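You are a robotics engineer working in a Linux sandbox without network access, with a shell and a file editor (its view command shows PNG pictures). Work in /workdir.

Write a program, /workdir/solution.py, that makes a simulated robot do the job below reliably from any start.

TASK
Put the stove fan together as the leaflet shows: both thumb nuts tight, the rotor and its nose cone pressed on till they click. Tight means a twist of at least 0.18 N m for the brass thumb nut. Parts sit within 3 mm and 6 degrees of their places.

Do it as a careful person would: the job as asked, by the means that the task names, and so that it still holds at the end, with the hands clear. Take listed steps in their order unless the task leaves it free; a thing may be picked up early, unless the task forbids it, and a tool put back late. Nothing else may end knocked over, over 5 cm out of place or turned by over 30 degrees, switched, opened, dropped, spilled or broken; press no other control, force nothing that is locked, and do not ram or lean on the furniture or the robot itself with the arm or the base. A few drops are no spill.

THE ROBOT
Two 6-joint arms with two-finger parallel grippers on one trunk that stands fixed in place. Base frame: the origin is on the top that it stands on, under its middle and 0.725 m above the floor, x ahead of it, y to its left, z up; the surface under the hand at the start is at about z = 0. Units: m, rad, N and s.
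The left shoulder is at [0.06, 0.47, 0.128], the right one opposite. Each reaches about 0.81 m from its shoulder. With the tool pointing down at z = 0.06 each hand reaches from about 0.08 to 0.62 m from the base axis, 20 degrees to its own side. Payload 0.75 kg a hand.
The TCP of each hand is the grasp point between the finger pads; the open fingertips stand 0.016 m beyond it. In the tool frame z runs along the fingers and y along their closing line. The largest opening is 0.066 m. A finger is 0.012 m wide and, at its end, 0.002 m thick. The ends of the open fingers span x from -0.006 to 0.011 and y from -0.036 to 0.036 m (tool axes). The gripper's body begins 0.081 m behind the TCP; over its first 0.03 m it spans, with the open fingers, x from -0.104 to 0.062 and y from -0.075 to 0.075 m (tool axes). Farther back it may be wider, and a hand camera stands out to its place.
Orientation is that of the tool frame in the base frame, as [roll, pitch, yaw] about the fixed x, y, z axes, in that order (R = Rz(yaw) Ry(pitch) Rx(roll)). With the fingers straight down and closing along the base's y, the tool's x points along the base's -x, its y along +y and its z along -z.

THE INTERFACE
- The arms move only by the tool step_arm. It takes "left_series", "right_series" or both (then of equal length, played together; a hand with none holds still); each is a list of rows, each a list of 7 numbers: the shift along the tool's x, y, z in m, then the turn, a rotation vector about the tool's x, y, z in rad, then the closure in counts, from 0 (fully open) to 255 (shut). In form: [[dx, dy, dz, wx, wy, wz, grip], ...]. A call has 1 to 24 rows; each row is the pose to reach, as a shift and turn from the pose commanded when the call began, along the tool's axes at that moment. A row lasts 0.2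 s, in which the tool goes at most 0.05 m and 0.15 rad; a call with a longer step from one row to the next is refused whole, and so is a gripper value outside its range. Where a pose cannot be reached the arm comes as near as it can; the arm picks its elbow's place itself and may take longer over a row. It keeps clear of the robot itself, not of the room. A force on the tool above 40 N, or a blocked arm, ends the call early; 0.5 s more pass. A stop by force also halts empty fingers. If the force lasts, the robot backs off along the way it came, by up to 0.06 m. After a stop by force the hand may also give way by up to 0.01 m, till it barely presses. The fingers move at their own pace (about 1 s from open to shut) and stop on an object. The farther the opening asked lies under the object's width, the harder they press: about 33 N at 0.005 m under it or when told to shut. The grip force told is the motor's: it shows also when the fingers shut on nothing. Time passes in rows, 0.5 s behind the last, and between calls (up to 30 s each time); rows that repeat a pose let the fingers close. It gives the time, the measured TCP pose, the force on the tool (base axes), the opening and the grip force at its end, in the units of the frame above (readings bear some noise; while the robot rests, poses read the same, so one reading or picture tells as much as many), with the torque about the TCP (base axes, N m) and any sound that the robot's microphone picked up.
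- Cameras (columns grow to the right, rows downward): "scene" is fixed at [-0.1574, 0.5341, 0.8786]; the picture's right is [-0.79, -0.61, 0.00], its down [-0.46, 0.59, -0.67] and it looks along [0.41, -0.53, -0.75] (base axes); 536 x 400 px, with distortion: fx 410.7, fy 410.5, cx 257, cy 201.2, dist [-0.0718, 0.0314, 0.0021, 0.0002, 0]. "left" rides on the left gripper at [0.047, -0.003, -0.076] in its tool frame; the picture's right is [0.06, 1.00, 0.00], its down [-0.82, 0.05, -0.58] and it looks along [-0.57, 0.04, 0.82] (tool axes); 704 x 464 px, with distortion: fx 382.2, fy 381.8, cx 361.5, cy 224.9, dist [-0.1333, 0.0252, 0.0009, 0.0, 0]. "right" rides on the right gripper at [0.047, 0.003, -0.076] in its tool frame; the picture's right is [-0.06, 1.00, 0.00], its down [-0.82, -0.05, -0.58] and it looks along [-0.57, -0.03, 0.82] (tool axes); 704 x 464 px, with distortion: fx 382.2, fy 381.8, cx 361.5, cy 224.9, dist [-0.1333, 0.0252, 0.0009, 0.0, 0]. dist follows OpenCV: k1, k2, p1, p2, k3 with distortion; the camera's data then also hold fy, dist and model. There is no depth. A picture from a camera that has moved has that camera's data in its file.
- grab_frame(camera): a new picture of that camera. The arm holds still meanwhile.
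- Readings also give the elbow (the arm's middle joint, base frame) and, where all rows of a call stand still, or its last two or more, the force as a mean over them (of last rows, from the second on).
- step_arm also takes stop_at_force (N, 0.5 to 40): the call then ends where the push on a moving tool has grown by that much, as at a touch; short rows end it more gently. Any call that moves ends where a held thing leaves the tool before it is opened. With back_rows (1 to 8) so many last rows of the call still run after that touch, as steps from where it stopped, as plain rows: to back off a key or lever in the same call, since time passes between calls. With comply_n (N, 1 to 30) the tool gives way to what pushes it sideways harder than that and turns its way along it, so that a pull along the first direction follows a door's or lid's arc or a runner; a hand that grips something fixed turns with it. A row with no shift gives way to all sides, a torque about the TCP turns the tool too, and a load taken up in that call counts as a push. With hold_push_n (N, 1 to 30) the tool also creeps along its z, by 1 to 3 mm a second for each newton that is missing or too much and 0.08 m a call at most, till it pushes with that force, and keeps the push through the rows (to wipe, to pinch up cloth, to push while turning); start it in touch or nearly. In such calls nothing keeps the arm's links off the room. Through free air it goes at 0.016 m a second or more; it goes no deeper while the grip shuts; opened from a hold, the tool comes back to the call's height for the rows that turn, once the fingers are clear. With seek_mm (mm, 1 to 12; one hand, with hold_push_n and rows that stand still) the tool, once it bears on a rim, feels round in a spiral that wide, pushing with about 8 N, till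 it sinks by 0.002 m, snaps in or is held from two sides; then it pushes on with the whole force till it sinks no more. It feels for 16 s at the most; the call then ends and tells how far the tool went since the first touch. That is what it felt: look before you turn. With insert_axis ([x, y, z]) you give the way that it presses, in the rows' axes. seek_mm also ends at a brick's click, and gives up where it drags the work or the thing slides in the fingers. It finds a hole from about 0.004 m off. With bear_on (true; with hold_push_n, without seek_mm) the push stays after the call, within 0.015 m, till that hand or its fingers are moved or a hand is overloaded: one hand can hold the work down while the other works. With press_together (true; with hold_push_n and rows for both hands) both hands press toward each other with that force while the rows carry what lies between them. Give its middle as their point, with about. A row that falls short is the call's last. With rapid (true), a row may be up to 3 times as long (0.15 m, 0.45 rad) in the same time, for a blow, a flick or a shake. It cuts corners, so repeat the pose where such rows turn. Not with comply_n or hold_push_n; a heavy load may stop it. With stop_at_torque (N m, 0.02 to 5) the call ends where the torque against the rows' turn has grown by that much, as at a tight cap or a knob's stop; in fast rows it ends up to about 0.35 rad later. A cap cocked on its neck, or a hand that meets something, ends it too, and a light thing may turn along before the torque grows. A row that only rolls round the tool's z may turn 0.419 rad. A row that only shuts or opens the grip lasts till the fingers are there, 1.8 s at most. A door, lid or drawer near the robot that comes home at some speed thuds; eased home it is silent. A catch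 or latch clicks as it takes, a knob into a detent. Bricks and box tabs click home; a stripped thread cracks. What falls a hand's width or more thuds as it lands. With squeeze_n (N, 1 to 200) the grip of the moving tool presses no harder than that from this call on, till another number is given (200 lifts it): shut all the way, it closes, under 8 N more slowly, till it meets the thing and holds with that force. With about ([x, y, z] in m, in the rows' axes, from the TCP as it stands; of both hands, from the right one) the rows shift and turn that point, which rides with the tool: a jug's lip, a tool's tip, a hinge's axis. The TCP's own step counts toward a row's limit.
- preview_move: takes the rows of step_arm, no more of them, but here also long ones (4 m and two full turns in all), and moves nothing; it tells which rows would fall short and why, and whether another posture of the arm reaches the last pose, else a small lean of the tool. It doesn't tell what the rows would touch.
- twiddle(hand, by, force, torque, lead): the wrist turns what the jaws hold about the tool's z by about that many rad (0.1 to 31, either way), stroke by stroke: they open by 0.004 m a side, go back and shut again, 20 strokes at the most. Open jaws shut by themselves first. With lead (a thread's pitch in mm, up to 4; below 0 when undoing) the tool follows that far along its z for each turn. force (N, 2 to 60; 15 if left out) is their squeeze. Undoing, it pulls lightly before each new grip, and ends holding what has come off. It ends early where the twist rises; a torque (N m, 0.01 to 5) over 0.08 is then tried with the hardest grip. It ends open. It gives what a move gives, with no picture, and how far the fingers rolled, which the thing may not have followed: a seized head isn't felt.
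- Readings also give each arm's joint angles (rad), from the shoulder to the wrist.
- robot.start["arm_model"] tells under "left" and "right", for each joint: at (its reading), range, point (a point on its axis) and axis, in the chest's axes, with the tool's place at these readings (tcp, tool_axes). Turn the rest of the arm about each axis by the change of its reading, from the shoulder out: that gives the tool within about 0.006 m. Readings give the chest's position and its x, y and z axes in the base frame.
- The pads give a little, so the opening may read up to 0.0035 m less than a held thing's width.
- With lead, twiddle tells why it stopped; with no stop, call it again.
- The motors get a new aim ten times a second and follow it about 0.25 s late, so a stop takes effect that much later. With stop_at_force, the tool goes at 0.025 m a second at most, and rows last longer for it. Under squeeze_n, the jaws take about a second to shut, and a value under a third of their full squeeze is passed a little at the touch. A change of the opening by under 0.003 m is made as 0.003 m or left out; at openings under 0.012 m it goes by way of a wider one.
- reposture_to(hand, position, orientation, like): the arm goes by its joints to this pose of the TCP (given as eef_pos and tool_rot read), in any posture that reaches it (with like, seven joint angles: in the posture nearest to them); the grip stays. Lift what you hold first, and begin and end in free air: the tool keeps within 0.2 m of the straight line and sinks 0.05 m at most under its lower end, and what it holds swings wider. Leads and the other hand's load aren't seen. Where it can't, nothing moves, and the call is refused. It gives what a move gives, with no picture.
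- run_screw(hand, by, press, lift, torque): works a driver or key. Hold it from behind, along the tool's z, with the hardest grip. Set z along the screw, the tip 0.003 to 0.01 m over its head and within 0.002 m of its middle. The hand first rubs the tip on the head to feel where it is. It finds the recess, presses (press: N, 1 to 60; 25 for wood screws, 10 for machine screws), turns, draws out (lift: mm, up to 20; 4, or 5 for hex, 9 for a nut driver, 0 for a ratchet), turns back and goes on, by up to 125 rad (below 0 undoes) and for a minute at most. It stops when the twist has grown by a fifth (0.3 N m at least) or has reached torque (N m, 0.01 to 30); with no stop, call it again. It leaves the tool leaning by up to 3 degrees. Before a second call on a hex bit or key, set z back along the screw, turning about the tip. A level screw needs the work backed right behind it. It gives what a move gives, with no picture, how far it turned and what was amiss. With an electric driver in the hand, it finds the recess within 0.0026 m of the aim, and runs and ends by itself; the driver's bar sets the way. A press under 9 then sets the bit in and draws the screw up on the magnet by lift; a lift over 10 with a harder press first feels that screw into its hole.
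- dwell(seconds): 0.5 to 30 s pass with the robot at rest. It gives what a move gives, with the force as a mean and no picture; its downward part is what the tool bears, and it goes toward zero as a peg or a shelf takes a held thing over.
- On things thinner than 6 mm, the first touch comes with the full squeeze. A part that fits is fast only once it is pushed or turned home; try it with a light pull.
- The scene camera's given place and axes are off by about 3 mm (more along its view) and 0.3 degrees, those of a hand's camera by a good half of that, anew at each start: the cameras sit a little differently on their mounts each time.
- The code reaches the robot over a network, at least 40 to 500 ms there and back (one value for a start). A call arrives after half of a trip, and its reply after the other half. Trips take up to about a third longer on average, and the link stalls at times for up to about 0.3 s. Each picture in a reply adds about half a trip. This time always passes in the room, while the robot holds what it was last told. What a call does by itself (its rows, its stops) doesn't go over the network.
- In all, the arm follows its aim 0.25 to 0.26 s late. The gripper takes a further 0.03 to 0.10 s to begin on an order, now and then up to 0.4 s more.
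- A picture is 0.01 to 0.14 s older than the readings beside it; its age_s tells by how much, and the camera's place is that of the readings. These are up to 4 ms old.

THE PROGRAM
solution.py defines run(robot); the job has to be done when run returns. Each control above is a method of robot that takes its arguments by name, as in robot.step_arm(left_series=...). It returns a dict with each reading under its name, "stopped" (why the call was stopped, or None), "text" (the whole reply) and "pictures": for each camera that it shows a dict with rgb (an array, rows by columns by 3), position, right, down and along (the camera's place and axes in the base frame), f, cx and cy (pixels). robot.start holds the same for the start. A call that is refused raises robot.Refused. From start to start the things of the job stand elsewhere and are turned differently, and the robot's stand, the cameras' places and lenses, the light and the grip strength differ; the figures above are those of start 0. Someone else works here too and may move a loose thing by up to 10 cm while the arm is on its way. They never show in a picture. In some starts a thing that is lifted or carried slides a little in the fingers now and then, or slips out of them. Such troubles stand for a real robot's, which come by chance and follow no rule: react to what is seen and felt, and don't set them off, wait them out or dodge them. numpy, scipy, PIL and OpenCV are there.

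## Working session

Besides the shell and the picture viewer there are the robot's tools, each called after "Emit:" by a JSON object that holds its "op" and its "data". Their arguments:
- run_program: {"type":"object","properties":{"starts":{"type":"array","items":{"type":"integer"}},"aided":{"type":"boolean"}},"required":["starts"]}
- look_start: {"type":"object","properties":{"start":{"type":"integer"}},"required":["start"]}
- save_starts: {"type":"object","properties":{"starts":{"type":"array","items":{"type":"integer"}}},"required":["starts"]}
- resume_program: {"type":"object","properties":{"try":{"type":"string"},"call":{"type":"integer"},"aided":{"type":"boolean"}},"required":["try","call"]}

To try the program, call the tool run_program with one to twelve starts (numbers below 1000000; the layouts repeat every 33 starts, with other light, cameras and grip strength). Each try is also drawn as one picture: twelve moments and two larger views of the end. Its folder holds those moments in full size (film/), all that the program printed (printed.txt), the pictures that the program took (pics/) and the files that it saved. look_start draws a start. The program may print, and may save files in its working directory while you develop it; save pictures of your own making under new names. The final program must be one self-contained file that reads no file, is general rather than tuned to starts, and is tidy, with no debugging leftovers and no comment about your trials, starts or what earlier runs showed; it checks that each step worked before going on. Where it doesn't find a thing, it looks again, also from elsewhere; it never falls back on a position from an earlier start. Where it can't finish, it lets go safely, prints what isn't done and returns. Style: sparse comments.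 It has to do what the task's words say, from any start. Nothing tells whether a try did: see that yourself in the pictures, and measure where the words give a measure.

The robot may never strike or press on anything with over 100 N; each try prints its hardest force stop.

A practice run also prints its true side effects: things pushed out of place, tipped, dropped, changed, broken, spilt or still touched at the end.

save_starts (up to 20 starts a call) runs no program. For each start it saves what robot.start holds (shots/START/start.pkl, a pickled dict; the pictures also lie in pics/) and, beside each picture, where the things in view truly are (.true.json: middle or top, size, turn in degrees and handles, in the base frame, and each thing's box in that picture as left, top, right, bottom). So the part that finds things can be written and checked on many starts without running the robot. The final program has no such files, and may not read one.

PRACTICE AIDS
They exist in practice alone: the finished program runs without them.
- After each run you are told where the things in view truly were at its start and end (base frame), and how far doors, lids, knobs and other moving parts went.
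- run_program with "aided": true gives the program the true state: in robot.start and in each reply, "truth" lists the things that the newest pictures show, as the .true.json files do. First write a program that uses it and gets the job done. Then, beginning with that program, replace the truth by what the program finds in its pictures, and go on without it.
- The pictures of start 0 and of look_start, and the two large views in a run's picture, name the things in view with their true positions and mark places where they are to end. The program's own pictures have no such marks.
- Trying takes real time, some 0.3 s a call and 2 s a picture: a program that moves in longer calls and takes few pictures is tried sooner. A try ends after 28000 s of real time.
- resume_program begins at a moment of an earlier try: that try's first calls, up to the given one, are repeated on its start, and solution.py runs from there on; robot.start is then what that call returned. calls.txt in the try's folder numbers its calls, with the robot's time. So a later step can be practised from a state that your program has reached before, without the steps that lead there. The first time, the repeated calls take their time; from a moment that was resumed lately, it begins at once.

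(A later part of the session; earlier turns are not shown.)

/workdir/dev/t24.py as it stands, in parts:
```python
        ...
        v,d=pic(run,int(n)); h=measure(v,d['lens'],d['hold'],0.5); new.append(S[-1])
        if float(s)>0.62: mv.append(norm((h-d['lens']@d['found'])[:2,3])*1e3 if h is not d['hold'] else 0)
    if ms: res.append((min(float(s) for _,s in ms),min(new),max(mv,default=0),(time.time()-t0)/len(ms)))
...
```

```bash
cd /workdir; cat src/g_fan.py; wc -l src/*.py solution.py
```

```text
# ---------------------------------------------------------------- the job

STUD = 0.036
FAN = Shape([box(-60, 60, -43, 43, 0, 8), box(-35, 35, -24, 24, 0, 110), box(-81, 81, -42, 24, 100, 180)], step=500)
# kind: height of its seat on the stand, height at which it must find its way in, turns that fit,
# height at which it hovers, height below which it is in
SEATS = {'tile': (0.108, 0.110, np.arange(4) * PI / 2, 0.119, 0.1091),
         'sink': (0.112, 0.174, (0, PI), 0.182, 0.171),
         'motor': (0.1325, 0.1375, (0,), 0.151, 0.136),
         'strap': (0.1455, 0.174, (0, PI), 0.182, 0.171),
         'spacer': (0.1499, 0.174, np.arange(12) * PI / 6, 0.182, 0.171),
         'nut': (0.1639, 0.174, np.arange(12) * PI / 6, 0.182, 0.172)}
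POCKETS = {'tile': 0.02, 'motor': 0.013}  # half the length of each
TIGHT = 0.32  # at the wrist's motor, whose own friction takes about 0.05 N m of it
AXLES = {'rotor': 0.0144, 'cone': 0.0074}  # length of the pin that each goes on
SPIRAL = np.array([(0, 0), (0, 0), (0, -1), (1, 0), (-1, 0), (0, 1), (1.2, -1.2), (-1.2, -1.2), (1.2, 1.2), (-1.2, 1.2)]) * MM
UNSURE = np.array([1, 1, 1.5, 40, 40, 20]) * 1e-3  # of a part that has just been let go
ROCKING = np.array([1, 2, 1, 20, 3, 10]) * 1e-3  # of the fan between the hands
PATIENCE = 7
LEAD = 0.001 / (2 * PI)  # of the studs' thread, per rad
STROKE = 2.8
SLACK = 0.0013  # left under a nut that is run down
FLATS = PI / 4  # of a thumb nut


class Job(Hands):
    site = lost = None
    tangled = False

    def in_the_way(self, site):
        """The loose things that the fan would cover or screen if it stood at the site."""
        self.stand.present = False
        near = [t for t in self.things if t.kind in GRASPS and norm(t.T[:2, 3] - site[:2, 3]) < 0.22]
        found = [t for t in near if FAN.distance(apply(inv(site) @ t.T, t.shape.P)).min() < 0.015
                 or not self.options(t, extra=[(FAN, site)])]
        self.stand.present = True
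        return found

    def place_stand(self):
        """Stands the stand where both arms reach it, with the dial toward the right arm."""
        stand = self.stand
        site = min((shift(x, -0.005) for x in (0.19, 0.18, 0.2, 0.21)), key=lambda T: len(self.in_the_way(T)))
        DBG('site', site[:2, 3], [t.kind for t in self.in_the_way(site)])
        for thing in self.in_the_way(site):
            self.shift_aside(thing, lambda T: FAN.distance(apply(inv(site) @ T, thing.shape.P)).min() > 0.04
                             and self.options(thing, T, extra=[(FAN, site)]))

        def ways(T):
            return [(cost + second, arm, hold) for cost, arm, hold in self.options(stand, T)
                    for second in [self.access(arm, stand, site, hold)[0]] if second]
        self.shift_aside(stand, ways)
        _, arm, hold = min(ways(stand.T), key=lambda w: w[0])
        self.pick(arm, stand, hold)
        self.set_down(arm, site)
        self.site = site

    def sited(self):
        if self.site is None:
            return False
        return self.fan[1:] or norm((untwist(inv(self.site) @ self.stand.T) / ON_TABLE)[[0, 1, 5]]) < 0.7

    def inspect(self, arm, seat, hold):
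        """Looks at the fan with the empty hand, from where that hand will work."""
        self.take_over(arm)
        arm.set_fingers(OPEN)
        self.belief.shake(self.fan, np.array([1, 1, 0, 0, 0, 10]) * 1e-3)
        tool = seat @ inv(hold)
        for offset in (shift(0.0, -0.03 * -arm.side, 0), np.eye(4)):
            T = offset @ tool
            T[2, 3] = 0.225
            self.travel(arm, arm.reach(T))
            self.confirm(arm, self.stand)

    def seat(self, kind, x, a, z=None):
        """Where a part belongs, by the part that guides it."""
        guide = self.all('sink')[0] if kind == 'motor' else self.stand
        T = upright(guide.T)
        T = pose(about(2, yaw(T) + PI * (abs(wrap(yaw(T) - yaw(self.stand.T))) > 2)), T[:3, 3]) @ shift(x) @ turn(2, a)
        T[2, 3] = SEATS[kind][0] if z is None else z
        return T

    def ways_to_fit(self, thing, x, T=None):
        """Awkwardness, arm, pose in the hand and turn on the fan for each way to carry a part straight to its seat."""
        ways = []
        for cost, arm, hold in self.options(thing, T, [self.right] if thing.kind == 'nut' else None)[:8]:
            for a in SEATS[thing.kind][2]:
                tool = self.seat(thing.kind, x, a) @ inv(hold)
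                across = abs(tool[:3, 1] @ self.stand.T[:3, 1]) > 0.9
                q = arm.reach(shift(z=SEATS[thing.kind][3] - SEATS[thing.kind][0] + 0.025) @ tool)
                if q is not None and q[2] > 0.5 and abs(q[5]) < 2.85 and across != (thing.kind in ('motor', 'strap')):
                    ways.append((cost + 0.3 * abs(q[5] + (thing.kind == 'nut')) + 0.5 * (tool[0, 0] > 0.7), arm, hold, a))
        return sorted(ways, key=lambda w: w[0])

    def bring(self, kind, x=0.0):
        """Picks a part up and lets it hover over its seat. Returns the arm and the part's turn on the fan."""
        thing = min(self.loose(kind), key=lambda t: (self.ways_to_fit(t, x) or [[99]])[0][0])
        self.shift_aside(thing, lambda T: self.ways_to_fit(thing, x, T))
        _, arm, hold, a = self.ways_to_fit(thing, x)[0]
        self.inspect(arm, self.seat(kind, x, a), hold)
        self.pick(arm, thing, hold)
        thing.place, thing.facing = x, a
        self.hoist(arm)
        self.travel(arm, arm.reach(self.seat(kind, x, a, max(SEATS[kind][3] + 0.022, 0.2)) @ inv(arm.hold)))
        self.check_hold(arm)
        self.attend(arm, kind, self.seat(kind, x, a) @ inv(arm.hold))
        return arm, a

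    def attend(self, arm, kind, tool):
        """Has the other hand watch while this one works on a part, down to this pose of the tool."""
        q = arm.joints(tool)
        rolled = [np.where(WRIST, roll, q) for roll in np.linspace(-STROKE, STROKE, 12) if kind == 'nut']
        target = self.seat(kind, 0, 0, (SEATS[kind][0] + SEATS[kind][3]) / 2 + 0.01)[:3, 3]
        self.post_witness(arm, target, [arm.q, q] + rolled)

    def lead_in(self, arm, x, a):
        """Lowers the held part into the mouth of its seat, trying places round about till it goes in."""
        kind = arm.held.kind
        _, mouth, _, hover, inside = SEATS[kind]
        snug, drifts = kind in POCKETS, [np.zeros(2)]
        middle = 0.0005 * arm.tool()[:2, 0] * (kind == 'motor')  # a held motor seems to lie nearer the camera than it does
        for aside in np.vstack([(0, 0), SPIRAL]) * (0.5 if snug else 1.0):
            aside = middle + aside - np.sum(drifts, 0) / (len(drifts) - 0.5)
            arm.line(arm.tool(arm.hover(self.seat(kind, x, a, mouth) @ inv(arm.hold), arm.hold[:3, 3], hover - mouth)))
            self.cross_check(arm)
            goal = shift(*aside) @ self.seat(kind, x, a, mouth) @ inv(arm.hold)
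            arm.settle(goal, arm.hold[:3, 3], 0.0003 if snug else 0.0006, 0.012)
            DBG('aimed', self, arm, self.seat(kind, x, a, mouth))
            arm.lower(inside - 0.005, arm.hold[:3, 3], 5)
            self.belief.shake(self.fan, np.array([1, 1, 0, 0, 0, 10]) * 1e-3)
            self.cross_check(arm)
            off = untwist(inv(self.seat(kind, x, a, inside)) @ arm.tool() @ arm.hold)
            DBG('in', kind, off)
            if off[2] < 0 and (kind != 'tile' or norm(off[:2]) < 0.001 - off[2]):
                return
            drifts.append(np.clip(off[:2] - aside, -0.0012, 0.0012))
        raise Failed(f'the {kind} does not go in')

    def mount(self, thing, T, sigma=PLAY):
        thing.T, thing.present, thing.mounted = T, True, True
        self.belief.tie(thing, self.stand, sigma)

    def fitted(self, kind, x):
        return next((t for t in self.all(kind) if t.mounted and t.place == x), None)

    def fit_part(self, kind, x):
        rest, mouth = SEATS[kind][:2]
        arm, a = self.bring(kind, x)
        thing = arm.held
        self.lead_in(arm, x, a)
        if mouth - rest > 0.01:
            arm.line(self.seat(kind, x, a, rest + 0.005) @ inv(arm.hold), 0.004)
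            if arm.lower(rest - 0.004, arm.hold[:3, 3], 6) > 0.008:
                raise Failed(f'the {kind} does not go all the way down')
        DBG('seated', kind, untwist(inv(self.seat(kind, x, a)) @ arm.tool() @ arm.hold))
        self.release(arm, GRASPS[kind][4], 0.222 - arm.tool()[2, 3])
        self.mount(thing, self.seat(kind, x, a), UNSURE)
        if kind in POCKETS and self.cocked(self.other(arm), thing):
            raise Failed(f'the {kind} is cocked in its pocket')
        self.watch([self.other(arm), arm], thing)
        if not self.accept(thing) and not self.search_fan(thing):
            raise Failed(f'the {kind} does not sit right')

    def cocked(self, witness, part):
        """Whether a picture from the side shows the part with one edge on the rim of its pocket."""
        self.watch([witness])
        half, rim = POCKETS[part.kind], np.ptp(SEATS[part.kind][:2])
        flat = inv(witness.eye()) @ self.seat(part.kind, 0, part.facing)
        lies = [flat] + [flat @ turn(2, a) @ shift(0, half - 0.4 * rim) @ turn(0, -rim / 2 / half) @ shift(0, -half) @ turn(2, -a)
                         for a in np.arange(4) * PI / 2]
        spread, blockers = np.diag([0.6, 0.6, 0.15, 5, 5, 10]) ** 2 * 1e-6, self.blockers(witness, part.shape, flat, [part])
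        scores = [self.view.fit(part.shape, T, T, spread, (6, 4, 3, 2, 2), blockers)[2] for T in lies]
        DBG('lies', np.array(scores) / 10)
        if max(scores) > scores[0] + 0.02:
            self.mount(part, witness.eye() @ lies[np.argmax(scores)])
            part.mounted = False
        return not part.mounted

    def accept(self, part):
        """Counts a part as fitted if it has been seen to sit right. Returns whether it does."""
        seat = self.seat(part.kind, part.place, part.facing)
        off = untwist(inv(seat) @ part.T)
        DBG('result', part.kind, off)
        part.mounted = False
        if norm(off[:2]) < (0.0014 if part.kind == 'tile' else 0.0025) and off[2] < 0.0025 and norm(off[3:]) < 0.08:
            self.mount(part, seat @ shift(*off[:2] / 2))
        return part.mounted

    def search_fan(self, part):
        """Looks closely for a part where it was last seen and in its seat. Returns whether it is fitted."""
        places = [part.T] + ([self.seat(part.kind, part.place, part.facing)] if part.kind in SEATS else [])
        self.forget(part)
        part.T = places[-1]
        views = self.close_views(part)
        for view in views:
            view.arm.recall(view, self.belief)
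            self.sight_fan(view)
        before, tries = self.belief.save(), []
        for part.T in places:
            self.belief.tie(part, self.stand, 2.5 * UNSURE)
            tries.append((self.review(views, part), self.belief.save()))
            self.belief.restore(before)
        for arm in self.arms:
            arm.read(arm.reply)
        score, best = max(tries, key=lambda t: t[0])
        DBG('on the fan', part.kind, [round(t[0], 2) for t in tries])
        if score > 0.5:
            self.belief.restore(best)
            part.present = True
            part.mounted = part.kind in ('nut', *AXLES) or self.accept(part)
        return part.mounted

    def seek(self):
        self.survey()
        if self.lost and self.lost.place is not None and self.lost.kind in self.missing():
            self.search_fan(self.lost)
        if self.missing():
            self.strictness *= 0.93
            raise Failed(f'the {self.missing()[0]} is nowhere to be seen')
        self.strictness = 1.0

    def watch(self, arms, *parts):
        """Finds the fan again after it may have been dragged a little. The last arm has to see the parts, too."""
        self.belief.shake(self.fan, np.array([2, 2, 0, 0, 0, 30]) * 1e-3)
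        for arm in arms[:-1]:
            self.look(arm, self.stand, *parts)
        self.confirm(arms[-1], self.stand, *parts)

    def take_nut(self, nut):
        """Grips a nut on its stud by two flats, with the wrist wound back for a stroke."""
        arm, hold = self.right, next(self.holds(nut))
        facings = [turn(2, k * FLATS) @ inv(hold) for k in range(8)]
        facing = min(((q[5], k) for k, F in enumerate(facings) for q in [arm.reach(upright(nut.T) @ F)]
                      if q is not None and q[5] > -STROKE - 0.05))[1]

        def goal():
            return upright(nut.T) @ facings[facing]

        if norm((arm.tool() @ hold - nut.T)[:3, 3]) > 0.02:
            arm.set_fingers(OPEN)
            self.travel(arm, self.above(arm, goal(), 0.045))
            self.watch([arm], nut)
            self.attend(arm, 'nut', goal())
            arm.set_fingers(0.042)
            arm.line(arm.tool(arm.hover(goal(), PADS, 0.007)))
        else:
            arm.roll(arm.reach(goal())[5] - arm.q[5])
        self.watch(self.arms, nut)
        arm.descend(goal(), 0.007, 0.0008, 3)
        DBG('regrip', untwist(inv(goal()) @ arm.tool()), nut.T[2, 3] - SEATS['nut'][0], self.stand.T[:2, 3], yaw(self.stand.T))
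        arm.set_fingers(0)
        if abs(arm.width - GRASPS['nut'][1] + 0.001) > 0.004:
            raise Failed('the nut is not between the fingers')

    def let_nut_go(self, nut, turned):
        """Opens and lifts the fingers a little, and notes where the nut's flats now are. Returns the way it has left."""
        arm, hold = self.right, next(self.holds(nut))
        nut.T = pose(about(2, yaw(arm.tool() @ hold)), nut.T[:3, 3] - LEAD * turned * UP)
        self.belief.loosen(nut.rows, np.array([0.1, 0.1, 0.3, 1, 1, 0]) * 1e-3)
        arm.relax()
        arm.set_fingers(0.042)
        arm.line(arm.tool(arm.hover(nut.T @ inv(hold), PADS, 0.007)))
        self.watch([self.left])
        return nut.T[2, 3] - SEATS['nut'][0]

    def run_down(self, x):
        """Starts a nut on its stud and turns it down to just over its spacer, so that the sink stays level."""
        arm, nut = self.right, self.fitted('nut', x)
        if nut:
            self.take_nut(nut)
        else:
            self.lead_in(arm, x, self.bring('nut', x)[1])
            nut, arm.held, arm.load = arm.held, None, 0.0
            self.mount(nut, self.seat('nut', x, 0, (arm.tool() @ arm.hold)[2, 3]), PLAY * [1, 1, 7, 5, 5, 0.1])
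        for _ in range(14):
            start = arm.q[5]
            arm.send([arm.pressing(-1.0 * UP)] * 2)
            wanted = (nut.T[2, 3] - SEATS['nut'][0] - SLACK) / LEAD
            snug = arm.roll(np.clip(wanted, 0.1, STROKE - start), 0.3, stop_at_torque=0.12)
            DBG('stroke', arm.q[5] - start, snug, np.array(arm.reply[arm.name + '_ft_torque']), arm.width)
            if self.let_nut_go(nut, arm.q[5] - start) < SLACK + (0.001 if snug else 0.0004):
                nut.run_down = True
                return self.hoist(arm, 0.045)
            self.take_nut(nut)
        raise Failed('a thumb nut does not run down')

    def wring(self, torque, push):
        """Turns the gripped nut in small steps, holding the fan down by it. Returns the twist that it bore, if enough."""
        arm, heading, borne = self.right, yaw(self.stand.T), [0, 0]
        arm.send([arm.pressing(-push * UP)] * 3)
        width = arm.width
        while arm.q[5] < STROKE - 0.3:
            step = np.interp(borne[-1], [0.1, 0.15, 0.3], [0.3, 0.15, 0.06])
            arm.roll(0.025 if len(borne) < 4 or borne[-1] >= torque else step, 0.06)
            borne.append(arm.reply['right_ft_torque'][2])
            DBG('wring', arm.q[5], borne[-1], GAINS[5] * (arm.command[5] - arm.q[5]), arm.reply[arm.name + '_force'][2] / 1e3, arm.width)
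            if min(borne[-2:]) >= torque:
                return min(borne[-2:])
            if abs(arm.width - width) > 0.0005:  # the nut prises the jaws apart
                return np.mean(borne[-3:]) if np.mean(borne[-3:]) > 0.8 * torque else None
            if borne[-1] > 0.2 and len(borne) % 2:
                self.watch([self.left])
                if abs(yaw(self.stand.T) - heading) > 0.06:
                    return None

    def tighten(self, x, torque):
        arm, nut = self.right, self.fitted('nut', x)
        for push in (18, 18, 20, 23, 26, 26, 26):
            self.take_nut(nut)
            start = arm.q[5]
            borne = self.wring(torque, push)
            left = self.let_nut_go(nut, arm.q[5] - start)
            DBG('tight', borne, left, self.stand.T[:2, 3], yaw(self.stand.T))
            if borne and left < 0.002:
                nut.tightened_to, nut.borne = torque, borne
                return self.hoist(arm, 0.045)
        raise Failed('a thumb nut does not come tight')

    def axle(self, kind):
        """Where the rotor or the cone belongs."""
        T = pose(self.stand.T[:3, :3] @ about(0, PI / 2), apply(self.all('motor')[0].T, np.array([0, -0.0266, 0.014])))
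        if kind == 'cone':
            T[:3, 3] = apply(self.all('rotor')[0].T, 0.0246 * UP)
        return T

    def level_tool(self, kind, hold, gap, aside=(0, 0)):
        """The tool's pose, camera aslant, with the part on its axle and this gap to its place."""
        x = inv(hold)[:3, 0]
        return self.axle(kind) @ shift(*aside, gap) @ turn(2, 0.8 - np.arctan2(x[1], x[0])) @ inv(hold)

    def behind(self, gap):
        """The left hand's pose with its fingertips this far from the back of the sink."""
        return upright(self.stand.T) @ shift(0, 0.02 + FINGERTIP + gap, 0.14) @ turn(0, PI / 2) @ turn(2, -PI / 2)

    def offset(self, kind):
        """Where the part in the right hand is, seen from its place."""
        return (inv(self.axle(kind)) @ self.right.tool() @ self.right.hold)[:3, 3]

    def clicked(self):
        return self.left.clicked or self.right.clicked

    def within(self, kind, gap):
        """Whether the part has clicked, or is on its axle and this near to its place."""
        off = self.offset(kind)
        DBG('gap', kind, off)
        return self.clicked() or (norm(off[:2]) < 0.004 and -0.005 < off[2] < gap)

    def follow_fan(self, sigma):
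        self.belief.shake(self.fan, sigma)
        for arm in self.arms:
            self.look(arm, self.stand)

    def both(self, commands, rows):
        """Moves both arms at once. Returns the larger of their forces."""
        series = {}
        for arm, command in zip(self.arms, commands):
            series.update(arm.series(list(np.linspace(arm.command, command, rows + 1)[1:]) + [command] * 3))
        reply = self.left.robot.step_arm(**series)
        for arm, command in zip(self.arms, commands):
            arm.finish(reply, command, may_stop=True)
        if reply['stopped']:
            raise Failed(f"the press was stopped: {reply['stopped']}")
        return max(norm(reply.get(arm.name + '_mean force', reply[arm.name + '_force'])) for arm in self.arms)

    def offer(self, kind, aside):
        """Holds the part before its axle and rocks the fan into it. Returns the left hand's pose at the upright fan."""
        arm, depth = self.right, AXLES[kind]
        for gap in (0.006, 0.002):
            arm.line(self.level_tool(kind, arm.hold, depth + gap, aside), 0.2 * gap + 0.001)
            self.look(arm, self.stand)
        arm.settle(self.level_tool(kind, arm.hold, depth + 0.0015, aside), arm.hold[:3, 3], 0.0005, 0.02, -0.0005, True)
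        short, backing = self.offset(kind)[2] - depth, self.behind(0)
        for reach in (0.003, 0.0055, 0.008):
            self.left.line(backing @ shift(z=short + reach), 0.0015)
            self.follow_fan(ROCKING)
            DBG('rock', reach, np.array(self.left.reply['left_force']) / 1e3)
            if self.within(kind, depth - 0.0033) or self.left.reply['left_force'] @ backing[:3, 2] < -8:
                break
        return backing

    def push_home(self, kind):
        """Tries places round about till the part goes onto its axle, and presses it home."""
        for aside in SPIRAL:
            if tilt(self.right.hold) < PI - 0.12:
                raise Failed(f'the {kind} sits askew in the fingers')
            backing = self.offer(kind, aside)
            for gap in (AXLES[kind] - 0.002, 0.0045, 0.003):
                if self.within(kind, gap):
                    self.squeeze(backing)
                    self.follow_fan(ROCKING)
                    backing = self.behind(0)
                    DBG('clicked', self.clicked(), self.offset(kind)[2])
                    if self.clicked():
                        return
            if self.within(kind, 0.0025):
                return
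            self.left.line(backing @ shift(z=-0.003), 0.002)
            self.right.line(self.level_tool(kind, self.right.hold, AXLES[kind] + 0.008), 0.002)
            self.let_fan_rest()
            self.follow_fan(ROCKING * [1, 1, 0, 0, 0, 1])
            self.left.line(self.behind(0.003), 0.002)
        raise Failed(f'the {kind} does not go on')

    def let_fan_rest(self):
        self.belief.shake(self.fan, ROCKING)
        self.belief.level(self.stand)

    def squeeze(self, backing):
        """Presses with the right hand against the left, harder and harder, till it clicks."""
        left, right = self.arms
        start = right.tool() @ shift(z=(inv(backing) @ left.tool())[2, 3] + 0.001)
        goals = left.joints(backing), right.joints(start)
        self.both([arm.aim(q, np.sign(q - arm.q)) for arm, q in zip(self.arms, goals)], 6)
        along = start[:3, 2]
        for force in np.arange(2.0, 36, 2):
            if self.clicked():
                break
            ahead = right.joints(start @ shift(z=(inv(start) @ right.tool())[2, 3]))
            felt = self.both([left.pressing(-force * along, q=goals[0]), right.pressing(force * along, q=ahead)], 2)
            DBG('squeeze', int(force), np.array(left.reply['left_mean force']) / 1e3, np.array(left.reply['right_mean force']) / 1e3, untwist(inv(start) @ right.tool()), (left.tool() - backing)[:3, 3], right.width)
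            if felt > 33.5:
                break
        self.both([arm.aim(arm.q, 0) for arm in self.arms], 6)

    def press_on(self, kind):
        arm, part, depth = self.right, self.loose(kind)[0], AXLES[kind]
        self.shift_aside(part, lambda T: self.options(part, T, [arm]))
        hold = self.options(part, arms=[arm])[0][2]
        self.take_over(arm)
        self.travel(arm, arm.reach(self.level_tool(kind, hold, depth + 0.045)))
        self.watch([arm], *[t for t in self.fan if t.kind == 'rotor'])
        arm.line(self.level_tool(kind, hold, depth + 0.012))
        self.confirm(arm, self.stand)
        arm.line(self.level_tool(kind, hold, depth + 0.045))
        self.pick(arm, part, hold)
        self.hoist(arm)
        self.travel(arm, arm.reach(self.level_tool(kind, arm.hold, depth + 0.045)))
        self.check_hold(arm)
        self.travel(self.left, self.left.reach(self.behind(0.06)))
        for gap in (0.025, 0.008, 0.003):
            self.confirm(self.left, self.stand)
            self.left.line(self.behind(gap), 0.2 * gap + 0.001)
        self.look(arm, self.stand)
        arm.line(self.level_tool(kind, arm.hold, depth + 0.02), 0.005)
        self.look(arm, self.stand)
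        self.left.clicked = self.right.clicked = False
        try:
            self.push_home(kind)
        finally:
            if arm.held and self.within(kind, 0.0025):
                self.leave_on_axle(part)
        self.watch([arm], part)
        DBG('pressed', (inv(self.axle(kind)) @ part.T)[:3, 3])

    def leave_on_axle(self, part):
        arm, axle = self.right, self.axle(part.kind)
        held = inv(axle) @ arm.tool() @ arm.hold
        self.mount(part, axle @ shift(z=0 if self.clicked() else held[2, 3]) @ turn(2, yaw(held)),
                   np.array([0.5, 0.5, 1.5, 10, 10, 100 * (part.kind == 'rotor')]) * 1e-3)
        arm.held, arm.load, part.place, part.clicked = None, 0.0, 0, self.clicked()
        arm.set_fingers(0.045)
        for hand in self.arms[::-1]:
            hand.line(hand.tool() @ shift(z=-0.045))
        arm.set_fingers(OPEN)
        self.let_fan_rest()

    def get_clear(self):
        for arm in self.arms[::-1]:
            self.withdraw(arm)
        if self.stand:
            self.belief.level(self.stand)
        self.tangled = False

    def steps(self):
        """What is still to do, in order: the step's name, its method and the method's arguments."""
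        if self.tangled:
            yield 'getting the hands clear', self.get_clear
        for kind in self.missing():
            yield f'finding the {kind}', self.seek
        for arm in self.arms:
            if arm.held:
                yield f'putting the {arm.held.kind} back', self.put_back, arm
        for thing in self.things:
            if thing.kind in FALLEN:
                yield f'standing the {thing.kind.split()[0]} up', self.stand_up, thing
        if not self.sited():
            yield 'setting up the stand', self.place_stand
        for kind, x in (('tile', 0), ('sink', 0), ('motor', 0), ('strap', 0), ('spacer', STUD), ('spacer', -STUD)):
            if not self.fitted(kind, x):
                yield f'fitting the {kind}', self.fit_part, kind, x
        for x in (STUD, -STUD):
            if not getattr(self.fitted('nut', x), 'run_down', False):
                yield 'running a thumb nut down', self.run_down, x
        for x, torque in ((-STUD, 0.15), (STUD, TIGHT), (-STUD, TIGHT)):
            if getattr(self.fitted('nut', x), 'tightened_to', 0) < torque:
                yield 'tightening a thumb nut', self.tighten, x, torque
        for kind in AXLES:
            if not self.fitted(kind, 0):
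                yield f'pressing the {kind} on', self.press_on, kind

    def work(self):
        """Does the steps, taking up again what went wrong, till all is done or one step has been tried too often."""
        tries = Counter()
        for name, method, *arguments in iter(lambda: next(self.steps(), None), None):
            tries[name] += 1
            if tries[name] > PATIENCE * (5 if self.tangled else 1):
                return
            DBG('step', self, name)
            try:
                method(*arguments)
            except Exception as trouble:
                print(f'Trouble while {name}: {trouble}')
                DBG('trouble', trouble)
                self.tangled, self.whim = True, min(self.whim + 0.1, 0.5)
                if isinstance(trouble, Lost):
                    self.lost = trouble.thing
                    self.forget(self.lost)

    def leave(self):
        """Sets down whatever is still held and takes both hands away."""
        for arm in self.arms[::-1]:
            for move in (self.withdraw, self.put_back, self.park):
                try:
                    if arm.held or move != self.put_back:
                        move(arm)
                except Exception as trouble:
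                    print(f'Trouble while taking the {arm.name} hand away: {trouble}')

    def report(self):
        self.tangled = False
        left = list(dict.fromkeys(name for name, *_ in self.steps()))
        left += [f'pressing the {t.kind} till it clicks' for t in self.things if t.kind in AXLES and t.mounted and not t.clicked]
        if left:
            return 'Not done: ' + ', '.join(left)
        twists = ' and '.join(f'{nut.borne:.2f}' for nut in self.all('nut'))
        return f'The stove fan is put together: rotor and cone clicked, and the thumb nuts bore {twists} N m at the wrist.'


def run(robot):
    job = Job(robot)
    job.work()
    job.leave()
    print(job.report())
   118 src/a_geom.py
   178 src/b_shapes.py
   163 src/c_view.py
   450 src/d_arm.py
   304 src/e_scene.py
   435 src/f_hands.py
   543 src/g_fan.py
    75 src/tail_dev.py
    27 src/tail_exp.py
    23 src/tail_guard.py
    32 src/tail_lay.py
     6 src/tail_survey.py
  2147 solution.py
  4501 total
```

```bash
cd /workdir/dev; export OMP_NUM_THREADS=1 OPENBLAS_NUM_THREADS=1; sed -i "s/if float(s)>0.62: mv/if float(s)>0.62 and d['found'] is not None: mv/" t24.py; cat e16.py; head -20 t11.py; time timeout 560 python t24.py
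```

```text
from ed import sub,cut
cut('f_hands.py',"        A = adjoint(inv(arm.hold) @ shift(z=0.01))","        DBG('hold'",'''        pads = inv(arm.hold) @ shift(*PADS)
        A, T, found, score = adjoint(pads), inv(arm.lens()) @ arm.hold, None, -1
        starts, spin, enough, margin = [(T, doubt), (T, 1.5)], 0, 0.5, 0.15
        if arm.held.kind == 'rotor':  # its round hub may also roll between the pads
            starts += [(T @ pads @ turn(1, a) @ inv(pads) @ turn(2, 0.1 * k), 1.5)
                       for k in sorted(range(-10, 11), key=abs) for a in (0, -0.2, 0.2)]
            spin, enough, margin = 60, 0.62, 0.03
        for start, slid in starts:
            sigma = np.array([2 * slid + 0.3, 0.7, 2 * slid + 0.3, 8, 80 * slid, 8 + spin * slid]) * 1e-3
            if score < enough:
                fit = view.locate(shape, start, A @ np.diag(sigma ** 2) @ A.T, 4 + 20 * slid)
                found, score = fit if fit[1] > score + margin else (found, score)
''')
sub('g_fan.py','''    def gap(self, kind):
        """How far the part in the right hand is from its place."""
        off = (inv(self.axle(kind)) @ self.right.tool() @ self.right.hold)[:3, 3]
        DBG('gap', kind, off)
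        return off[2]
''','''    def offset(self, kind):
        """Where the part in the right hand is, seen from its place."""
        return (inv(self.axle(kind)) @ self.right.tool() @ self.right.hold)[:3, 3]
''')
sub('g_fan.py','''        """Whether the part has clicked or come this near to its place."""
        return self.clicked() or -0.005 < self.gap(kind) < gap
''','''        """Whether the part has clicked, or is on its axle and this near to its place."""
        off = self.offset(kind)
        DBG('gap', kind, off)
        return self.clicked() or (norm(off[:2]) < 0.004 and -0.005 < off[2] < gap)
''')
sub('g_fan.py',"short, backing = self.gap(kind) - depth","short, backing = self.offset(kind)[2] - depth")
sub('g_fan.py',"self.clicked(), self.gap(kind))","self.clicked(), self.offset(kind)[2])")
sub('g_fan.py',"(AXLES[kind] - 0.001, 0.0045, 0.003)","(AXLES[kind] - 0.002, 0.0045, 0.003)")
sub('g_fan.py','''        for aside in SPIRAL:
            backing = self.offer(kind, aside)
''','''        for aside in SPIRAL:
            if tilt(self.right.hold) < PI - 0.12:
                raise Failed(f'the {kind} sits askew in the fingers')
            backing = self.offer(kind, aside)
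''')
exec(open('/workdir/dev/load.py').read())
import json,re
def pic(run,n):
    d=pickle.load(open('%s/dbg/%04d.pkl'%(run,n),'rb'))
    g=[int(l.split()[0]) for l in open(run+'/calls.txt') if 'grab_frame' in l]
    f=sorted(glob.glob(run+'/pics/*.png'),key=lambda p:int(os.path.basename(p).split('_')[0]))[3+g.index(n)]
    j=json.load(open(f[:-3]+'json')); j['rgb']=cv2.imread(f)[...,::-1].copy()
    if 'f' not in j: j['f']=j['fx']
    v=View(j); v.mask_fingers(inv(d['lens']),d['width']); return v,d
def joint(views,shape,T,spread,rough):
    # views: (view, eye, blockers)
    prior=T
    for reaches in ((6,4,3),(3,2,2)):
        L=np.linalg.inv(spread); b=-L@untwist(inv(prior)@T); sc=[]
        for view,eye,bl in views:
            S=inv(eye)@T; loose=np.diag([2,2,2,60,60,60])**2*1e-6
            found,info,score=view.fit(shape,S,S,loose,reaches,bl); sc.append(score)
            x=untwist(inv(S)@found); g=(info+np.linalg.inv(loose))@x
            ray=unit(shape.middle-inv(S)[:3,3]); R=np.diag(np.repeat(rough[:2],3))**2; R[:3,:3]+=np.outer(ray,ray)*rough[2]**2
            K=np.linalg.inv(np.eye(6)+info@R)
old/new ['0.24>0.69', '0.29>0.57', '0.30>0.72', '0.35>0.49', '0.53>0.73', '0.59>0.58', '0.64>0.72', '0.65>0.65'] min new 0.49 max shift 0.26 slowest 0.8s
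{'rotor': array([24.9, 27.2, 36. , 38.7]), 'cone': array([12.4, 15.5, 18.8, 27.2])} [0.36, 0.38, 0.77, 0.77, 0.78, 0.78]
['1080 0.67 tilt 0.02', '1087 0.75 tilt 0.02', '1103 0.74 tilt 0.02', '1109 0.73 tilt 0.02', '1129 0.70 tilt 0.18', '1168 0.72 tilt 0.18', '1378 0.65 tilt 0.22']
real	1m46.723s
user	1m40.416s
sys	0m4.574s
```

```bash
cd /workdir; cat src/f_hands.py
```

```text
# ---------------------------------------------------------------- moving and handling

# Lookouts of an arm: distance and bearing from its shoulder, pitch and roll of the hand, height.
LOOKOUTS = [(0.32, 0.15, 0.2, 0.6, 0.28), (0.38, 0.55, 0.2, -0.5, 0.28), (0.45, 0.7, 0.05, 0.0, 0.28),
            (0.42, 0.8, 0.0, 1.6, 0.28), (0.42, 1.0, -0.15, -0.6, 0.28), (0.38, 1.3, 0.1, 0.4, 0.28),
            (0.22, 1.25, 0.0, -0.2, 0.28), (0.22, 0.65, 0.2, 0.3, 0.28), (0.26, 0.65, 0.0, 1.7, 0.28),
            (0.2, 0.0, 0.1, 0.2, 0.28)]
FINGERTIP = 0.015
# kind: height of the fingertips on it, its width there, turns of the hand (None: any), mass, room for the fingers on the fan
GRASPS = {'stand': (0.096, 0.0358, (0, PI), 0.5, 0), 'tile': (-0.0025, 0.04, (PI / 2, -PI / 2), 0.02, 0.012),
          'sink': (0.010, 0.04, (0, PI), 0.15, 0.016), 'motor': (0.017, 0.028, (PI / 2, -PI / 2), 0.05, 0.007),
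          'strap': (0.008, 0.0357, (PI / 2, -PI / 2), 0.02, 0.006), 'spacer': (0.004, 0.015, None, 0.01, 0.014),
          'nut': (0.0075, 0.0255, None, 0.03, 0.014), 'rotor': (0.013, 0.024, np.arange(3) * 2 * PI / 3, 0.03, 0.02),
          'cone': (0.002, 0.022, None, 0.01, 0.02)}
GRASPS.update({kind: (max(SHAPES[kind].core - 0.005, 0.002), width, (0, PI) if tip < PI else None, *rest)
               for kind, (_, tip, _) in FALLEN.items() for _, width, _, *rest in [GRASPS[kind.split()[0]]]})
LEEWAY = np.array([0.08, 0.08, 0.16, 1.1, 0.08, 0.08])  # kept from the joints' limits in plans
ASLANT, STEEPEST = (0.25, -0.25, 0.45, -0.45), (0.65, -0.92)  # leans of the hand over the table


class Hands(Scene):
    """Collision-free moves, looks, picking up and setting down."""

    surveyed = False
    whim = 0.0  # how freely the hands choose among ways to grip

    def clearance(self, arm, path, width=None, touched=(), extra=()):
        """The smallest gap round the arm at each posture. Fingers that are to touch things may also reach the table."""
        centres, radii = arm.spheres(np.array(path), width)
        gaps = np.where(radii < 0.007 * bool(touched), 1, centres[..., 2] - radii)
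        solids = [(t.shape, t.T, 0.02 * (t in touched)) for t in self.things]
        folded = max(path, key=lambda q: q[2])
        solids += [(shape, T, 0) for shape, T in [(FIXTURES, np.eye(4)), (KEEP_OUT, arm.keep_out(folded)), *extra]]
        for shape, T, least in solids:
            local = apply(inv(T), centres)
            near = (norm(local - shape.middle) < shape.size + radii + 0.04) & (radii >= least)
            if near.any():
                gaps[near] = np.minimum(gaps[near], shape.distance(local[near]) - np.broadcast_to(radii, near.shape)[near])
        return gaps.min(-1)

    def apart(self, arm, path, postures=None):
        """The gap, at each posture of the path, to the other arm as it stands or in any of the given postures."""
        other = self.other(arm)
        (a, ra), (b, rb) = arm.spheres(np.array(path)), other.spheres(np.array(postures or [other.q]))
        gaps = cdist(a.reshape(-1, 3), b.reshape(-1, 3)) - np.tile(rb, len(b))
        return (gaps.min(1).reshape(len(a), -1) - ra).min(1)

    def passable(self, arm, stops, margin):
        path = np.vstack([np.linspace(a, b, 2 + int(abs((b - a) / [1, 1, 1, 2, 2, 4]).max() / 0.025))
                          for a, b in zip(stops, stops[1:])])
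        gaps = np.minimum(self.clearance(arm, path), self.apart(arm, path))
        gone = np.r_[0, np.cumsum(norm(np.diff(links(path)[5][:, :3, 3], axis=0)))]
        need = np.minimum(margin, np.minimum(gaps[0] + 0.15 * gone, gaps[-1] + 0.15 * (gone[-1] - gone)) - 0.002)
        return (gaps >= need).all()

    def route(self, arm, goal):
        """Postures that lead to the goal through free air."""
        for attempt in range(420):
            stops = []
            for s in ([], [0.5], [0, 1], [0], [1], [0, 0.5, 1])[attempt % 6]:
                near = arm.q + s * (goal - arm.q)
                T = arm.tool(near) @ shift(z=-self.chance.uniform(0, min(0.0005 * attempt, 0.08)))
                inward = unit((arm.shoulder[:3, 3] - T[:3, 3]) * [1, 1, 0])
                T[2, 3] = max(T[2, 3], min(0.12 + 0.01 * attempt, 0.32) * self.chance.uniform(0.75 * (attempt < 60), 1))
                T[:3, 3] += inward * self.chance.uniform(0, min(0.004 * attempt, 0.2) * (1 if s == 0.5 else 0.5))
                stops.append(arm.reach(T, near))
            if all(q is not None for q in stops):
                if self.passable(arm, [arm.q, *stops, goal], np.interp(attempt, [180, 420], [0.025, 0.008])):
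                    return stops + [goal]
        raise Failed(f'no free way for the {arm.name} arm')

    def travel(self, arm, goal):
        if goal is None:
            raise Failed(f'the {arm.name} arm cannot reach its goal')
        if self.apart(arm, [goal])[0] < 0.02:
            self.take_over(arm)
        for q in self.route(arm, goal):
            if arm.held:
                arm.glide(q)
            else:
                arm.jump(q)

    def lookout(self, arm, distance, bearing, pitch, roll, height):
        T = arm.shoulder @ turn(2, -arm.side * bearing) @ shift(distance, 0, height - arm.shoulder[2, 3])
        return arm.reach(T @ turn(1, pitch) @ turn(2, -arm.side * roll) @ pose(DOWN))

    def park(self, arm):
        home = self.lookout(arm, *LOOKOUTS[-1])
        if abs(arm.q - home).max() > 0.1:
            self.travel(arm, home)

    def take_over(self, arm):
        """Clears the other arm out of this one's way."""
        self.park(self.other(arm))

    def look(self, arm, *first):
        """Takes a picture and learns from it. Returns the given things' scores."""
        self.belief.loosen(arm.rows[:6], np.full(6, 2e-4))
        self.view = arm.photograph(self.belief)
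        if arm.held:
            self.measure_hold(arm, 0.5)
        return self.study(self.view, *first)

    def confirm(self, arm, *things):
        """Makes sure by a picture that things are where they are thought to be."""
        for _ in range(2):
            scores = self.look(arm, *things)
            if min(scores) > 0.33:
                return
            missing = things[np.argmax(np.less_equal(scores, 0.33))]
            self.belief.shake(self.fan if missing is self.stand else [missing], ON_TABLE * [0.15, 0.15, 0, 0, 0, 0.4])
        raise Lost(missing, 'is not where it was')

    def holds(self, thing, leans=(0,)):
        """Poses in the hand at which the thing may be gripped."""
        tip, _, turns, *_ = GRASPS[thing.kind]
        for lean in leans:
            pivot = tip + 0.005 + 0.006 * abs(lean) * (thing.kind in ('rotor', 'strap'))
            pivot = max(pivot, (0.009 if lean else 0.005) - thing.T[2, 3])
            for a in (np.arange(12) * PI / 6 if turns is None or (lean and thing.kind == 'rotor') else turns):
                grip = shift(z=pivot) @ turn(2, a) @ pose(DOWN) @ turn(1, lean)
                yield inv(grip @ shift(0 if thing.kind == 'nut' else -0.0015, 0, 0.005 - FINGERTIP))

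    def above(self, arm, T, rise):
        """A posture that stands back from the tool pose T, drawn in toward the shoulder if need be."""
        inward = unit((arm.shoulder[:3, 3] - T[:3, 3]) * [1, 1, 0])
        best = near = arm.reach(T)
        for pull in (0.45, 0.3, 0.15, 0) if near is not None else ():
            q = arm.reach(shift(*rise * (pull * inward - T[:3, 2])) @ T, near)
            if best is near or (q is not None and q[2] > 0.6):
                best = q
        return best

    def access(self, arm, thing, T, hold, extra=()):
        """How awkward it is to grip the thing at T this way (None: impossible), and the opening for it."""
        tool, on_fan = upright(T) @ inv(hold), T[2, 3] > 0.1
        low = arm.reach(tool)
        if low is None or arm.reach(shift(z=0.03) @ tool) is None:
            return None, 0
        high = self.above(arm, tool, 0.07)
        if high is None or not all(((q > LOWEST + LEEWAY) & (q < HIGHEST - LEEWAY)).all() for q in (low, high)):
            return None, 0
        own = [thing] + (self.fan if on_fan else self.all('rest') * (thing.kind == 'tile'))
        for spare in GRASPS[thing.kind][4:] if on_fan else (0.03, 0.016):
            opening = min(GRASPS[thing.kind][1] + spare, OPEN)
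            gap = self.clearance(arm, np.linspace(low, high, 5), opening, own, extra).min()
            if gap > 0.008:
                return 0.1 * abs(low[5]) + 0.5 / low[2] + 0.02 / min(gap, 0.04) + 4 * (PI - tilt(tool)), opening
        return None, 0

    def options(self, thing, T=None, arms=None, leans=(0,), extra=()):
        """The ways to pick a thing up: awkwardness, arm, pose in the hand."""
        found = [(self.access(arm, thing, thing.T if T is None else T, hold, extra)[0], arm, hold)
                 for arm in arms or self.arms for hold in self.holds(thing, leans)]
        return sorted(((cost + self.chance.uniform(0, self.whim), *way) for cost, *way in found if cost), key=lambda o: o[0])

    def pick(self, arm, thing, hold):
        _, width, turns, mass, _ = GRASPS[thing.kind]
        opening = self.access(arm, thing, thing.T, hold)[1] or OPEN
        doubt = ON_TABLE * [0.03, 0.03, 0, 0, 0, 0.1 * (turns is not None)]

        def goal():
            return upright(thing.T) @ inv(hold)

        self.take_over(arm)
        arm.set_fingers(OPEN)
        self.belief.loosen(thing.rows, doubt)
        self.travel(arm, self.above(arm, goal(), 0.07))
        self.confirm(arm, thing)
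        for allowed in (0.003, 0.003, 0.005):
            arm.line(arm.tool(self.above(arm, goal(), 0.045)))
            self.confirm(arm, thing)
            arm.set_fingers(opening)
            if arm.descend(goal(), 0.007, 0.0012, 7) > 0.0025:
                raise Lost(thing, 'cannot be reached by the fingers')
            off = untwist(inv(arm.tool()) @ thing.T @ inv(hold))
            arm.set_fingers(0)
            DBG('grip', thing.kind, arm.width, off)
            if abs(arm.width - width + 0.001) > 0.004:
                raise Lost(thing, 'is not between the fingers')
            arm.held, arm.hold, thing.present = thing, twist(off * [1, 0, 1, 0, 1, 0]) @ hold, False
            arm.held_width, arm.origin = arm.width, thing.T
            self.check_hold(arm, 0.3)
            if abs(apply(arm.hold @ inv(hold), PADS)[0]) < allowed:
                arm.load = mass
                return arm.line(shift(z=0.02) @ arm.tool(), 0.004)
            self.release(arm, opening - width, 0.045)
            thing.T = shift(z=arm.origin[2, 3] - thing.T[2, 3]) @ upright(thing.T)
            self.belief.loosen(thing.rows, 2 * doubt)
        raise Lost(thing, 'does not sit well in the fingers')

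    def hoist(self, arm, rise=0.055):
        arm.line(arm.tool(self.above(arm, arm.tool(), rise)))

    def check_hold(self, arm, doubt=1.0):
        self.view = arm.photograph(self.belief)
        self.measure_hold(arm, doubt)

    def measure_hold(self, arm, doubt):
        """Finds in the latest picture how the thing sits in the fingers."""
        view, shape = self.view, arm.held.shape
        pads = inv(arm.hold) @ shift(*PADS)
        A, T, found, score = adjoint(pads), inv(arm.lens()) @ arm.hold, None, -1
        starts, spin, enough, margin = [(T, doubt), (T, 1.5)], 0, 0.5, 0.15
        if arm.held.kind == 'rotor':  # its round hub may also roll between the pads
            starts += [(T @ pads @ turn(1, a) @ inv(pads) @ turn(2, 0.1 * k), 1.5)
                       for k in sorted(range(-10, 11), key=abs) for a in (0, -0.2, 0.2)]
            spin, enough, margin = 60, 0.62, 0.03
        for start, slid in starts:
            sigma = np.array([2 * slid + 0.3, 0.7, 2 * slid + 0.3, 8, 80 * slid, 8 + spin * slid]) * 1e-3
            if score < enough:
                fit = view.locate(shape, start, A @ np.diag(sigma ** 2) @ A.T, 4 + 20 * slid)
                found, score = fit if fit[1] > score + margin else (found, score)
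        DBG('hold', self, view, arm, found, score)
        P, uv, normals, weight, _ = view.outline(shape, T)
        moved = np.sqrt(weight @ ((view.project(apply(found, P)) - uv) * normals).sum(1) ** 2 / (weight.sum() + 1e-9))
        if score > 0.25 and (moved > 1 or doubt < 0.5):
            arm.hold = arm.lens() @ found

    def post_witness(self, arm, target, postures):
        """Brings the other hand's camera to see a point of the fan from the side, clear of these postures of the arm."""
        witness = self.other(arm)
        angles = (0.1, 0.25, 0.4, 0.6), (0.3, 0, 0.6, -0.3, 0.9), (0, 0.8, -0.8, 1.5, -1.5)
        for farther, gap, pitch, swing, roll, distance in product((0, 0.06), (0.03, 0.015), *angles, (0.17, 0.2)):
            T = pose(about(2, -witness.side * (PI / 2 - swing)) @ about(1, PI / 2 + pitch) @ about(2, PI + roll))
            T[:3, 3] = target - apply(T @ witness.lens(), (distance + farther) * np.array([0, -0.3, 0.95]))
            q = witness.reach(T)
            if q is None or abs(q[5]) > 2.7:
                continue
            if self.clearance(witness, [q])[0] > 0.025 and self.apart(witness, [q], postures)[0] > gap:
                DBG('witness', gap, pitch, swing, roll, distance + farther)
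                witness.set_fingers(OPEN)
                self.travel(witness, q)
                return self.confirm(witness, self.stand)
        raise Failed('there is no place to watch the fan from')

    def cross_check(self, arm):
        """Looks with both cameras and takes the held part to be where their lines of sight meet."""
        witness, shape = self.other(arm), arm.held.shape
        self.look(arm, self.stand)
        self.look(witness, self.stand)
        part = arm.tool() @ arm.hold
        T, spread = inv(witness.eye()) @ part, np.diag([1.5, 1.5, 1.5, 12, 12, 12]) ** 2 * 1e-6
        found, score = self.view.locate(shape, T, spread, 9, self.blockers(witness, shape, T, [arm.held]))
        own, seen = apply(part, shape.middle), apply(witness.eye() @ found, shape.middle)
        A, B = (np.eye(3) - np.outer(ray, ray) for ray in unit(np.array([own - arm.eye()[:3, 3], seen - witness.eye()[:3, 3]])))
        change = np.linalg.solve(A + B, B @ (seen - own))
        DBG('cross', self, self.view, arm, found, score, change)
        if score > 0.35:
            arm.hold = inv(arm.tool()) @ shift(*change) @ part

    def release(self, arm, spare, rise):
        """Lets go and lifts the hand straight off."""
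        thing = arm.held
        thing.T, thing.present = arm.tool() @ arm.hold, True
        arm.held, arm.load = None, 0.0
        arm.ease()
        arm.set_fingers(min(GRASPS[thing.kind][1] + spare, OPEN))
        arm.line(shift(z=0.025) @ arm.tool(), 0.004)
        self.hoist(arm, rise - 0.025)
        arm.set_fingers(OPEN)

    def set_down(self, arm, T):
        """Stands the held thing down at T."""
        thing = arm.held
        low = self.above(arm, T @ inv(arm.hold), 0.02)
        if low is not None and abs(low - arm.q).max() < 2 and self.passable(arm, [arm.q, low], 0.011):
            arm.glide(low)
        else:
            self.hoist(arm)
            self.travel(arm, self.above(arm, T @ inv(arm.hold), 0.07))
        self.check_hold(arm)
        arm.line(shift(z=0.008) @ T @ inv(arm.hold))
        arm.lower(T[2, 3] - 0.004, arm.hold[:3, 3], 5)
        self.release(arm, 0.025, 0.07)
        thing.T = upright(thing.T)
        thing.T[2, 3] = T[2, 3]
        self.belief.leave(thing, arm, ON_TABLE * [0.1, 0.1, 1, 1, 1, 0.3 if GRASPS[thing.kind][2] is not None else 0.01])
        if thing.shape is SHAPES[thing.kind]:
            self.confirm(arm, thing)
        else:
            self.examine(thing)

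    def withdraw(self, arm):
        """Draws the hand straight back from whatever it is at."""
        if not arm.held:
            arm.set_fingers(min(arm.width + 0.012, OPEN))
        for _ in range(4):
            if self.clearance(arm, [arm.q])[0] < 0.025:
                self.hoist(arm, 0.025)
        if not arm.held:
            arm.set_fingers(OPEN)

    def close_views(self, thing):
        """Pictures of a thing from near by and from up to three sides."""
        middle, views, sights = apply(thing.T, thing.shape.middle), [], []
        for attempt in range(600):
            arm = views[0].arm if views else self.arms[attempt % 2]
            T = pose(rot(self.chance.normal(0, 0.2, 3)) @ about(2, self.chance.uniform(-PI, PI)) @ DOWN @ about(1, -0.2))
            T[:3, 3] = middle - apply(T @ arm.lens(), (0.12 + thing.shape.size + 0.0003 * attempt) * UP)
            q, eye = arm.reach(T), T @ arm.lens()
            if q is None or any(eye[:3, 2] @ sight > 0.75 for sight in sights) or self.clearance(arm, [q])[0] < 0.02:
                continue
            if not any(t.shape.hides(apply(inv(t.T), middle[None]), (inv(t.T) @ eye)[:3, 3])[0]
                       for t in self.things if t is not thing and middle[2] < 0.1):
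                self.take_over(arm)
                self.travel(arm, q)
                views.append(arm.photograph(self.belief))
                sights.append(eye[:3, 2])
                if len(views) == 3:
                    break
        DBG('survey', views)
        return views

    def examine(self, thing):
        """Looks closely at how a part lies, and finds it anew."""
        views = self.close_views(thing)
        self.forget(thing)
        self.find(thing.kind.split()[0], views, True, thing.T[:3, 3])
        DBG('examined', thing.kind, self.things[-1].kind, self.missing())

    def survey(self):
        """Looks over the whole table, each time from other places, for the things that are missing."""
        views, again = [], self.surveyed
        for arm in self.arms:
            self.park(arm)
        for arm in self.arms:
            for spot in LOOKOUTS if not arm.held else ():
                jitter = self.chance.uniform(-1, 1, 5) * [0.03, 0.12, 0.08, 0.4, 0.02] * again
                q = self.lookout(arm, *spot + jitter)
                if q is not None and self.clearance(arm, [q])[0] > 0.02:
                    self.travel(arm, q)
                    views.append(arm.photograph(self.belief))
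        DBG('survey', views)
        self.surveyed = True
        for thing in [self.find(kind, views, again) for kind in self.missing()]:
            if again and thing and any(way.startswith(thing.kind) for way in FALLEN):
                self.examine(thing)
        if not again:
            self.reconsider(views)

    def free_spots(self, thing):
        """Poses on the table with room for the thing, nearest first."""
        others = [(t.shape, inv(t.T)) for t in self.things if t is not thing] + [(FIXTURES, np.eye(4))]
        spots = np.array(list(product(np.arange(0.1, 0.47, 0.03), np.arange(-0.42, 0.43, 0.03), np.arange(-5, 7) * PI / 6)))
        cost = norm(spots[:, :2] - thing.T[:2, 3]) + 0.05 * abs(spots[:, 2]) + self.chance.uniform(0, 0.03, len(spots))
        outline = thing.shape.P[::len(thing.shape.P) // 60]
        for x, y, angle in spots[np.argsort(cost)]:
            T = pose(about(2, angle + yaw(thing.T)), (x, y, 0))
            if all(shape.distance(apply(back @ T, outline)).min() > 0.035 for shape, back in others
                   if norm(apply(back, T[:3, 3]) - shape.middle) < shape.size + thing.shape.size + 0.1):
                yield T

    def find_spot(self, thing, ways, suits=None):
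        """The nearest free place that suits, with some leeway, and one of the ways to grip that can set the thing down there."""
        refused, round_one = set(), GRASPS[thing.kind][2] is None
        misses = [(shift(0.007 * i, 0.007 * j), turn(2, 0.0735 * i * j)) for i, j in product((-1, 1), repeat=2)]
        for T in self.free_spots(thing) if ways else ():
            if tuple(T[:2, 3]) in refused:
                continue
            way = next((w for w in ways if self.access(w[1], thing, T, w[2])[0]), None)
            if way and (not suits or all(suits(aside @ T @ askew) for aside, askew in misses)):
                return T, way
            if way and round_one:
                refused.add(tuple(T[:2, 3]))

    def move(self, thing, suits=None):
        """Carries a thing to the nearest free place that suits. Returns whether there is one."""
        for leans in (0,), ASLANT, STEEPEST:
            ways = [way for arm in self.arms for way in self.options(thing, None, [arm], leans)[:3]]
            found = self.find_spot(thing, ways, suits)
            if found:
                T, (_, arm, hold) = found
                DBG('move', thing.kind, arm.name, leans, thing.T[:2, 3], T[:2, 3])
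                self.pick(arm, thing, hold)
                self.set_down(arm, T)
                return True

    def make_room(self, thing, neighbour):
        """Moves the neighbour away if it keeps the hands from the thing. Returns whether it did."""
        def frees(T):
            was, neighbour.T = neighbour.T, T
            ways = self.options(thing) or self.options(thing, leans=ASLANT + STEEPEST)
            neighbour.T = was
            return len(ways) > 1

        return not frees(neighbour.T) and frees(shift(x=2)) and self.move(neighbour, frees)

    def shift_aside(self, thing, suits):
        """Moves a thing till its place suits. If need be a neighbour makes room, or it is passed to the other arm."""
        for _ in range(4):
            if suits(thing.T):
                return
            if self.move(thing, suits):
                continue
            fixed = [thing] + (self.fan if self.fan[1:] else [])
            if any(self.make_room(thing, t) for t in self.things if t.kind in GRASPS and t not in fixed):
                continue
            idle = [arm for arm in self.arms if not self.options(thing, None, [arm], ASLANT)]
            if not idle or not self.move(thing, lambda T: self.options(thing, T, idle, ASLANT)):
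                break
        raise Failed(f'no way to move the {thing.kind}')

    def stand_up(self, thing):
        """Takes a fallen part with the hand leaning one way, and sets it down leaning the other way."""
        tip = FALLEN[thing.kind][1]
        leans = np.multiply(STEEPEST, min(1, tip / np.ptp(STEEPEST)))

        def ways(T):
            found = []
            for first, last in leans, leans[::-1]:
                for cost, arm, hold in self.options(thing, T, leans=[first])[:4]:
                    shape = Tipped(thing.shape, (inv(hold) @ turn(1, last - first) @ hold)[:3, :3], thing.shape.core)
                    if shape.axis[2] > np.cos(tip - np.ptp(leans) + 0.1) or thing.kind == 'spacer on its side':
                        found.append((cost, arm, hold @ inv(shape.tipping), shape))
            return found

        self.shift_aside(thing, ways)
        found = self.find_spot(thing, ways(thing.T))
        if not found:
            raise Failed(f'no room to turn the {thing.kind} over')
        T, (_, arm, hold, shape) = found
        DBG('stand up', thing.kind, arm.name, thing.T[:2, 3], T[:2, 3])
        self.pick(arm, thing, hold @ shape.tipping)
        thing.shape, arm.hold, arm.origin = shape, arm.hold @ inv(shape.tipping), T
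        self.set_down(arm, T)

    def put_back(self, arm):
        thing = arm.held
        self.check_hold(arm)
        found = [arm.origin] if arm.origin[2, 3] < 0.02 else self.find_spot(thing, [(0, arm, arm.hold)])
        if not found:
            raise Failed(f'no place to set the {thing.kind} down')
        self.set_down(arm, found[0])
```

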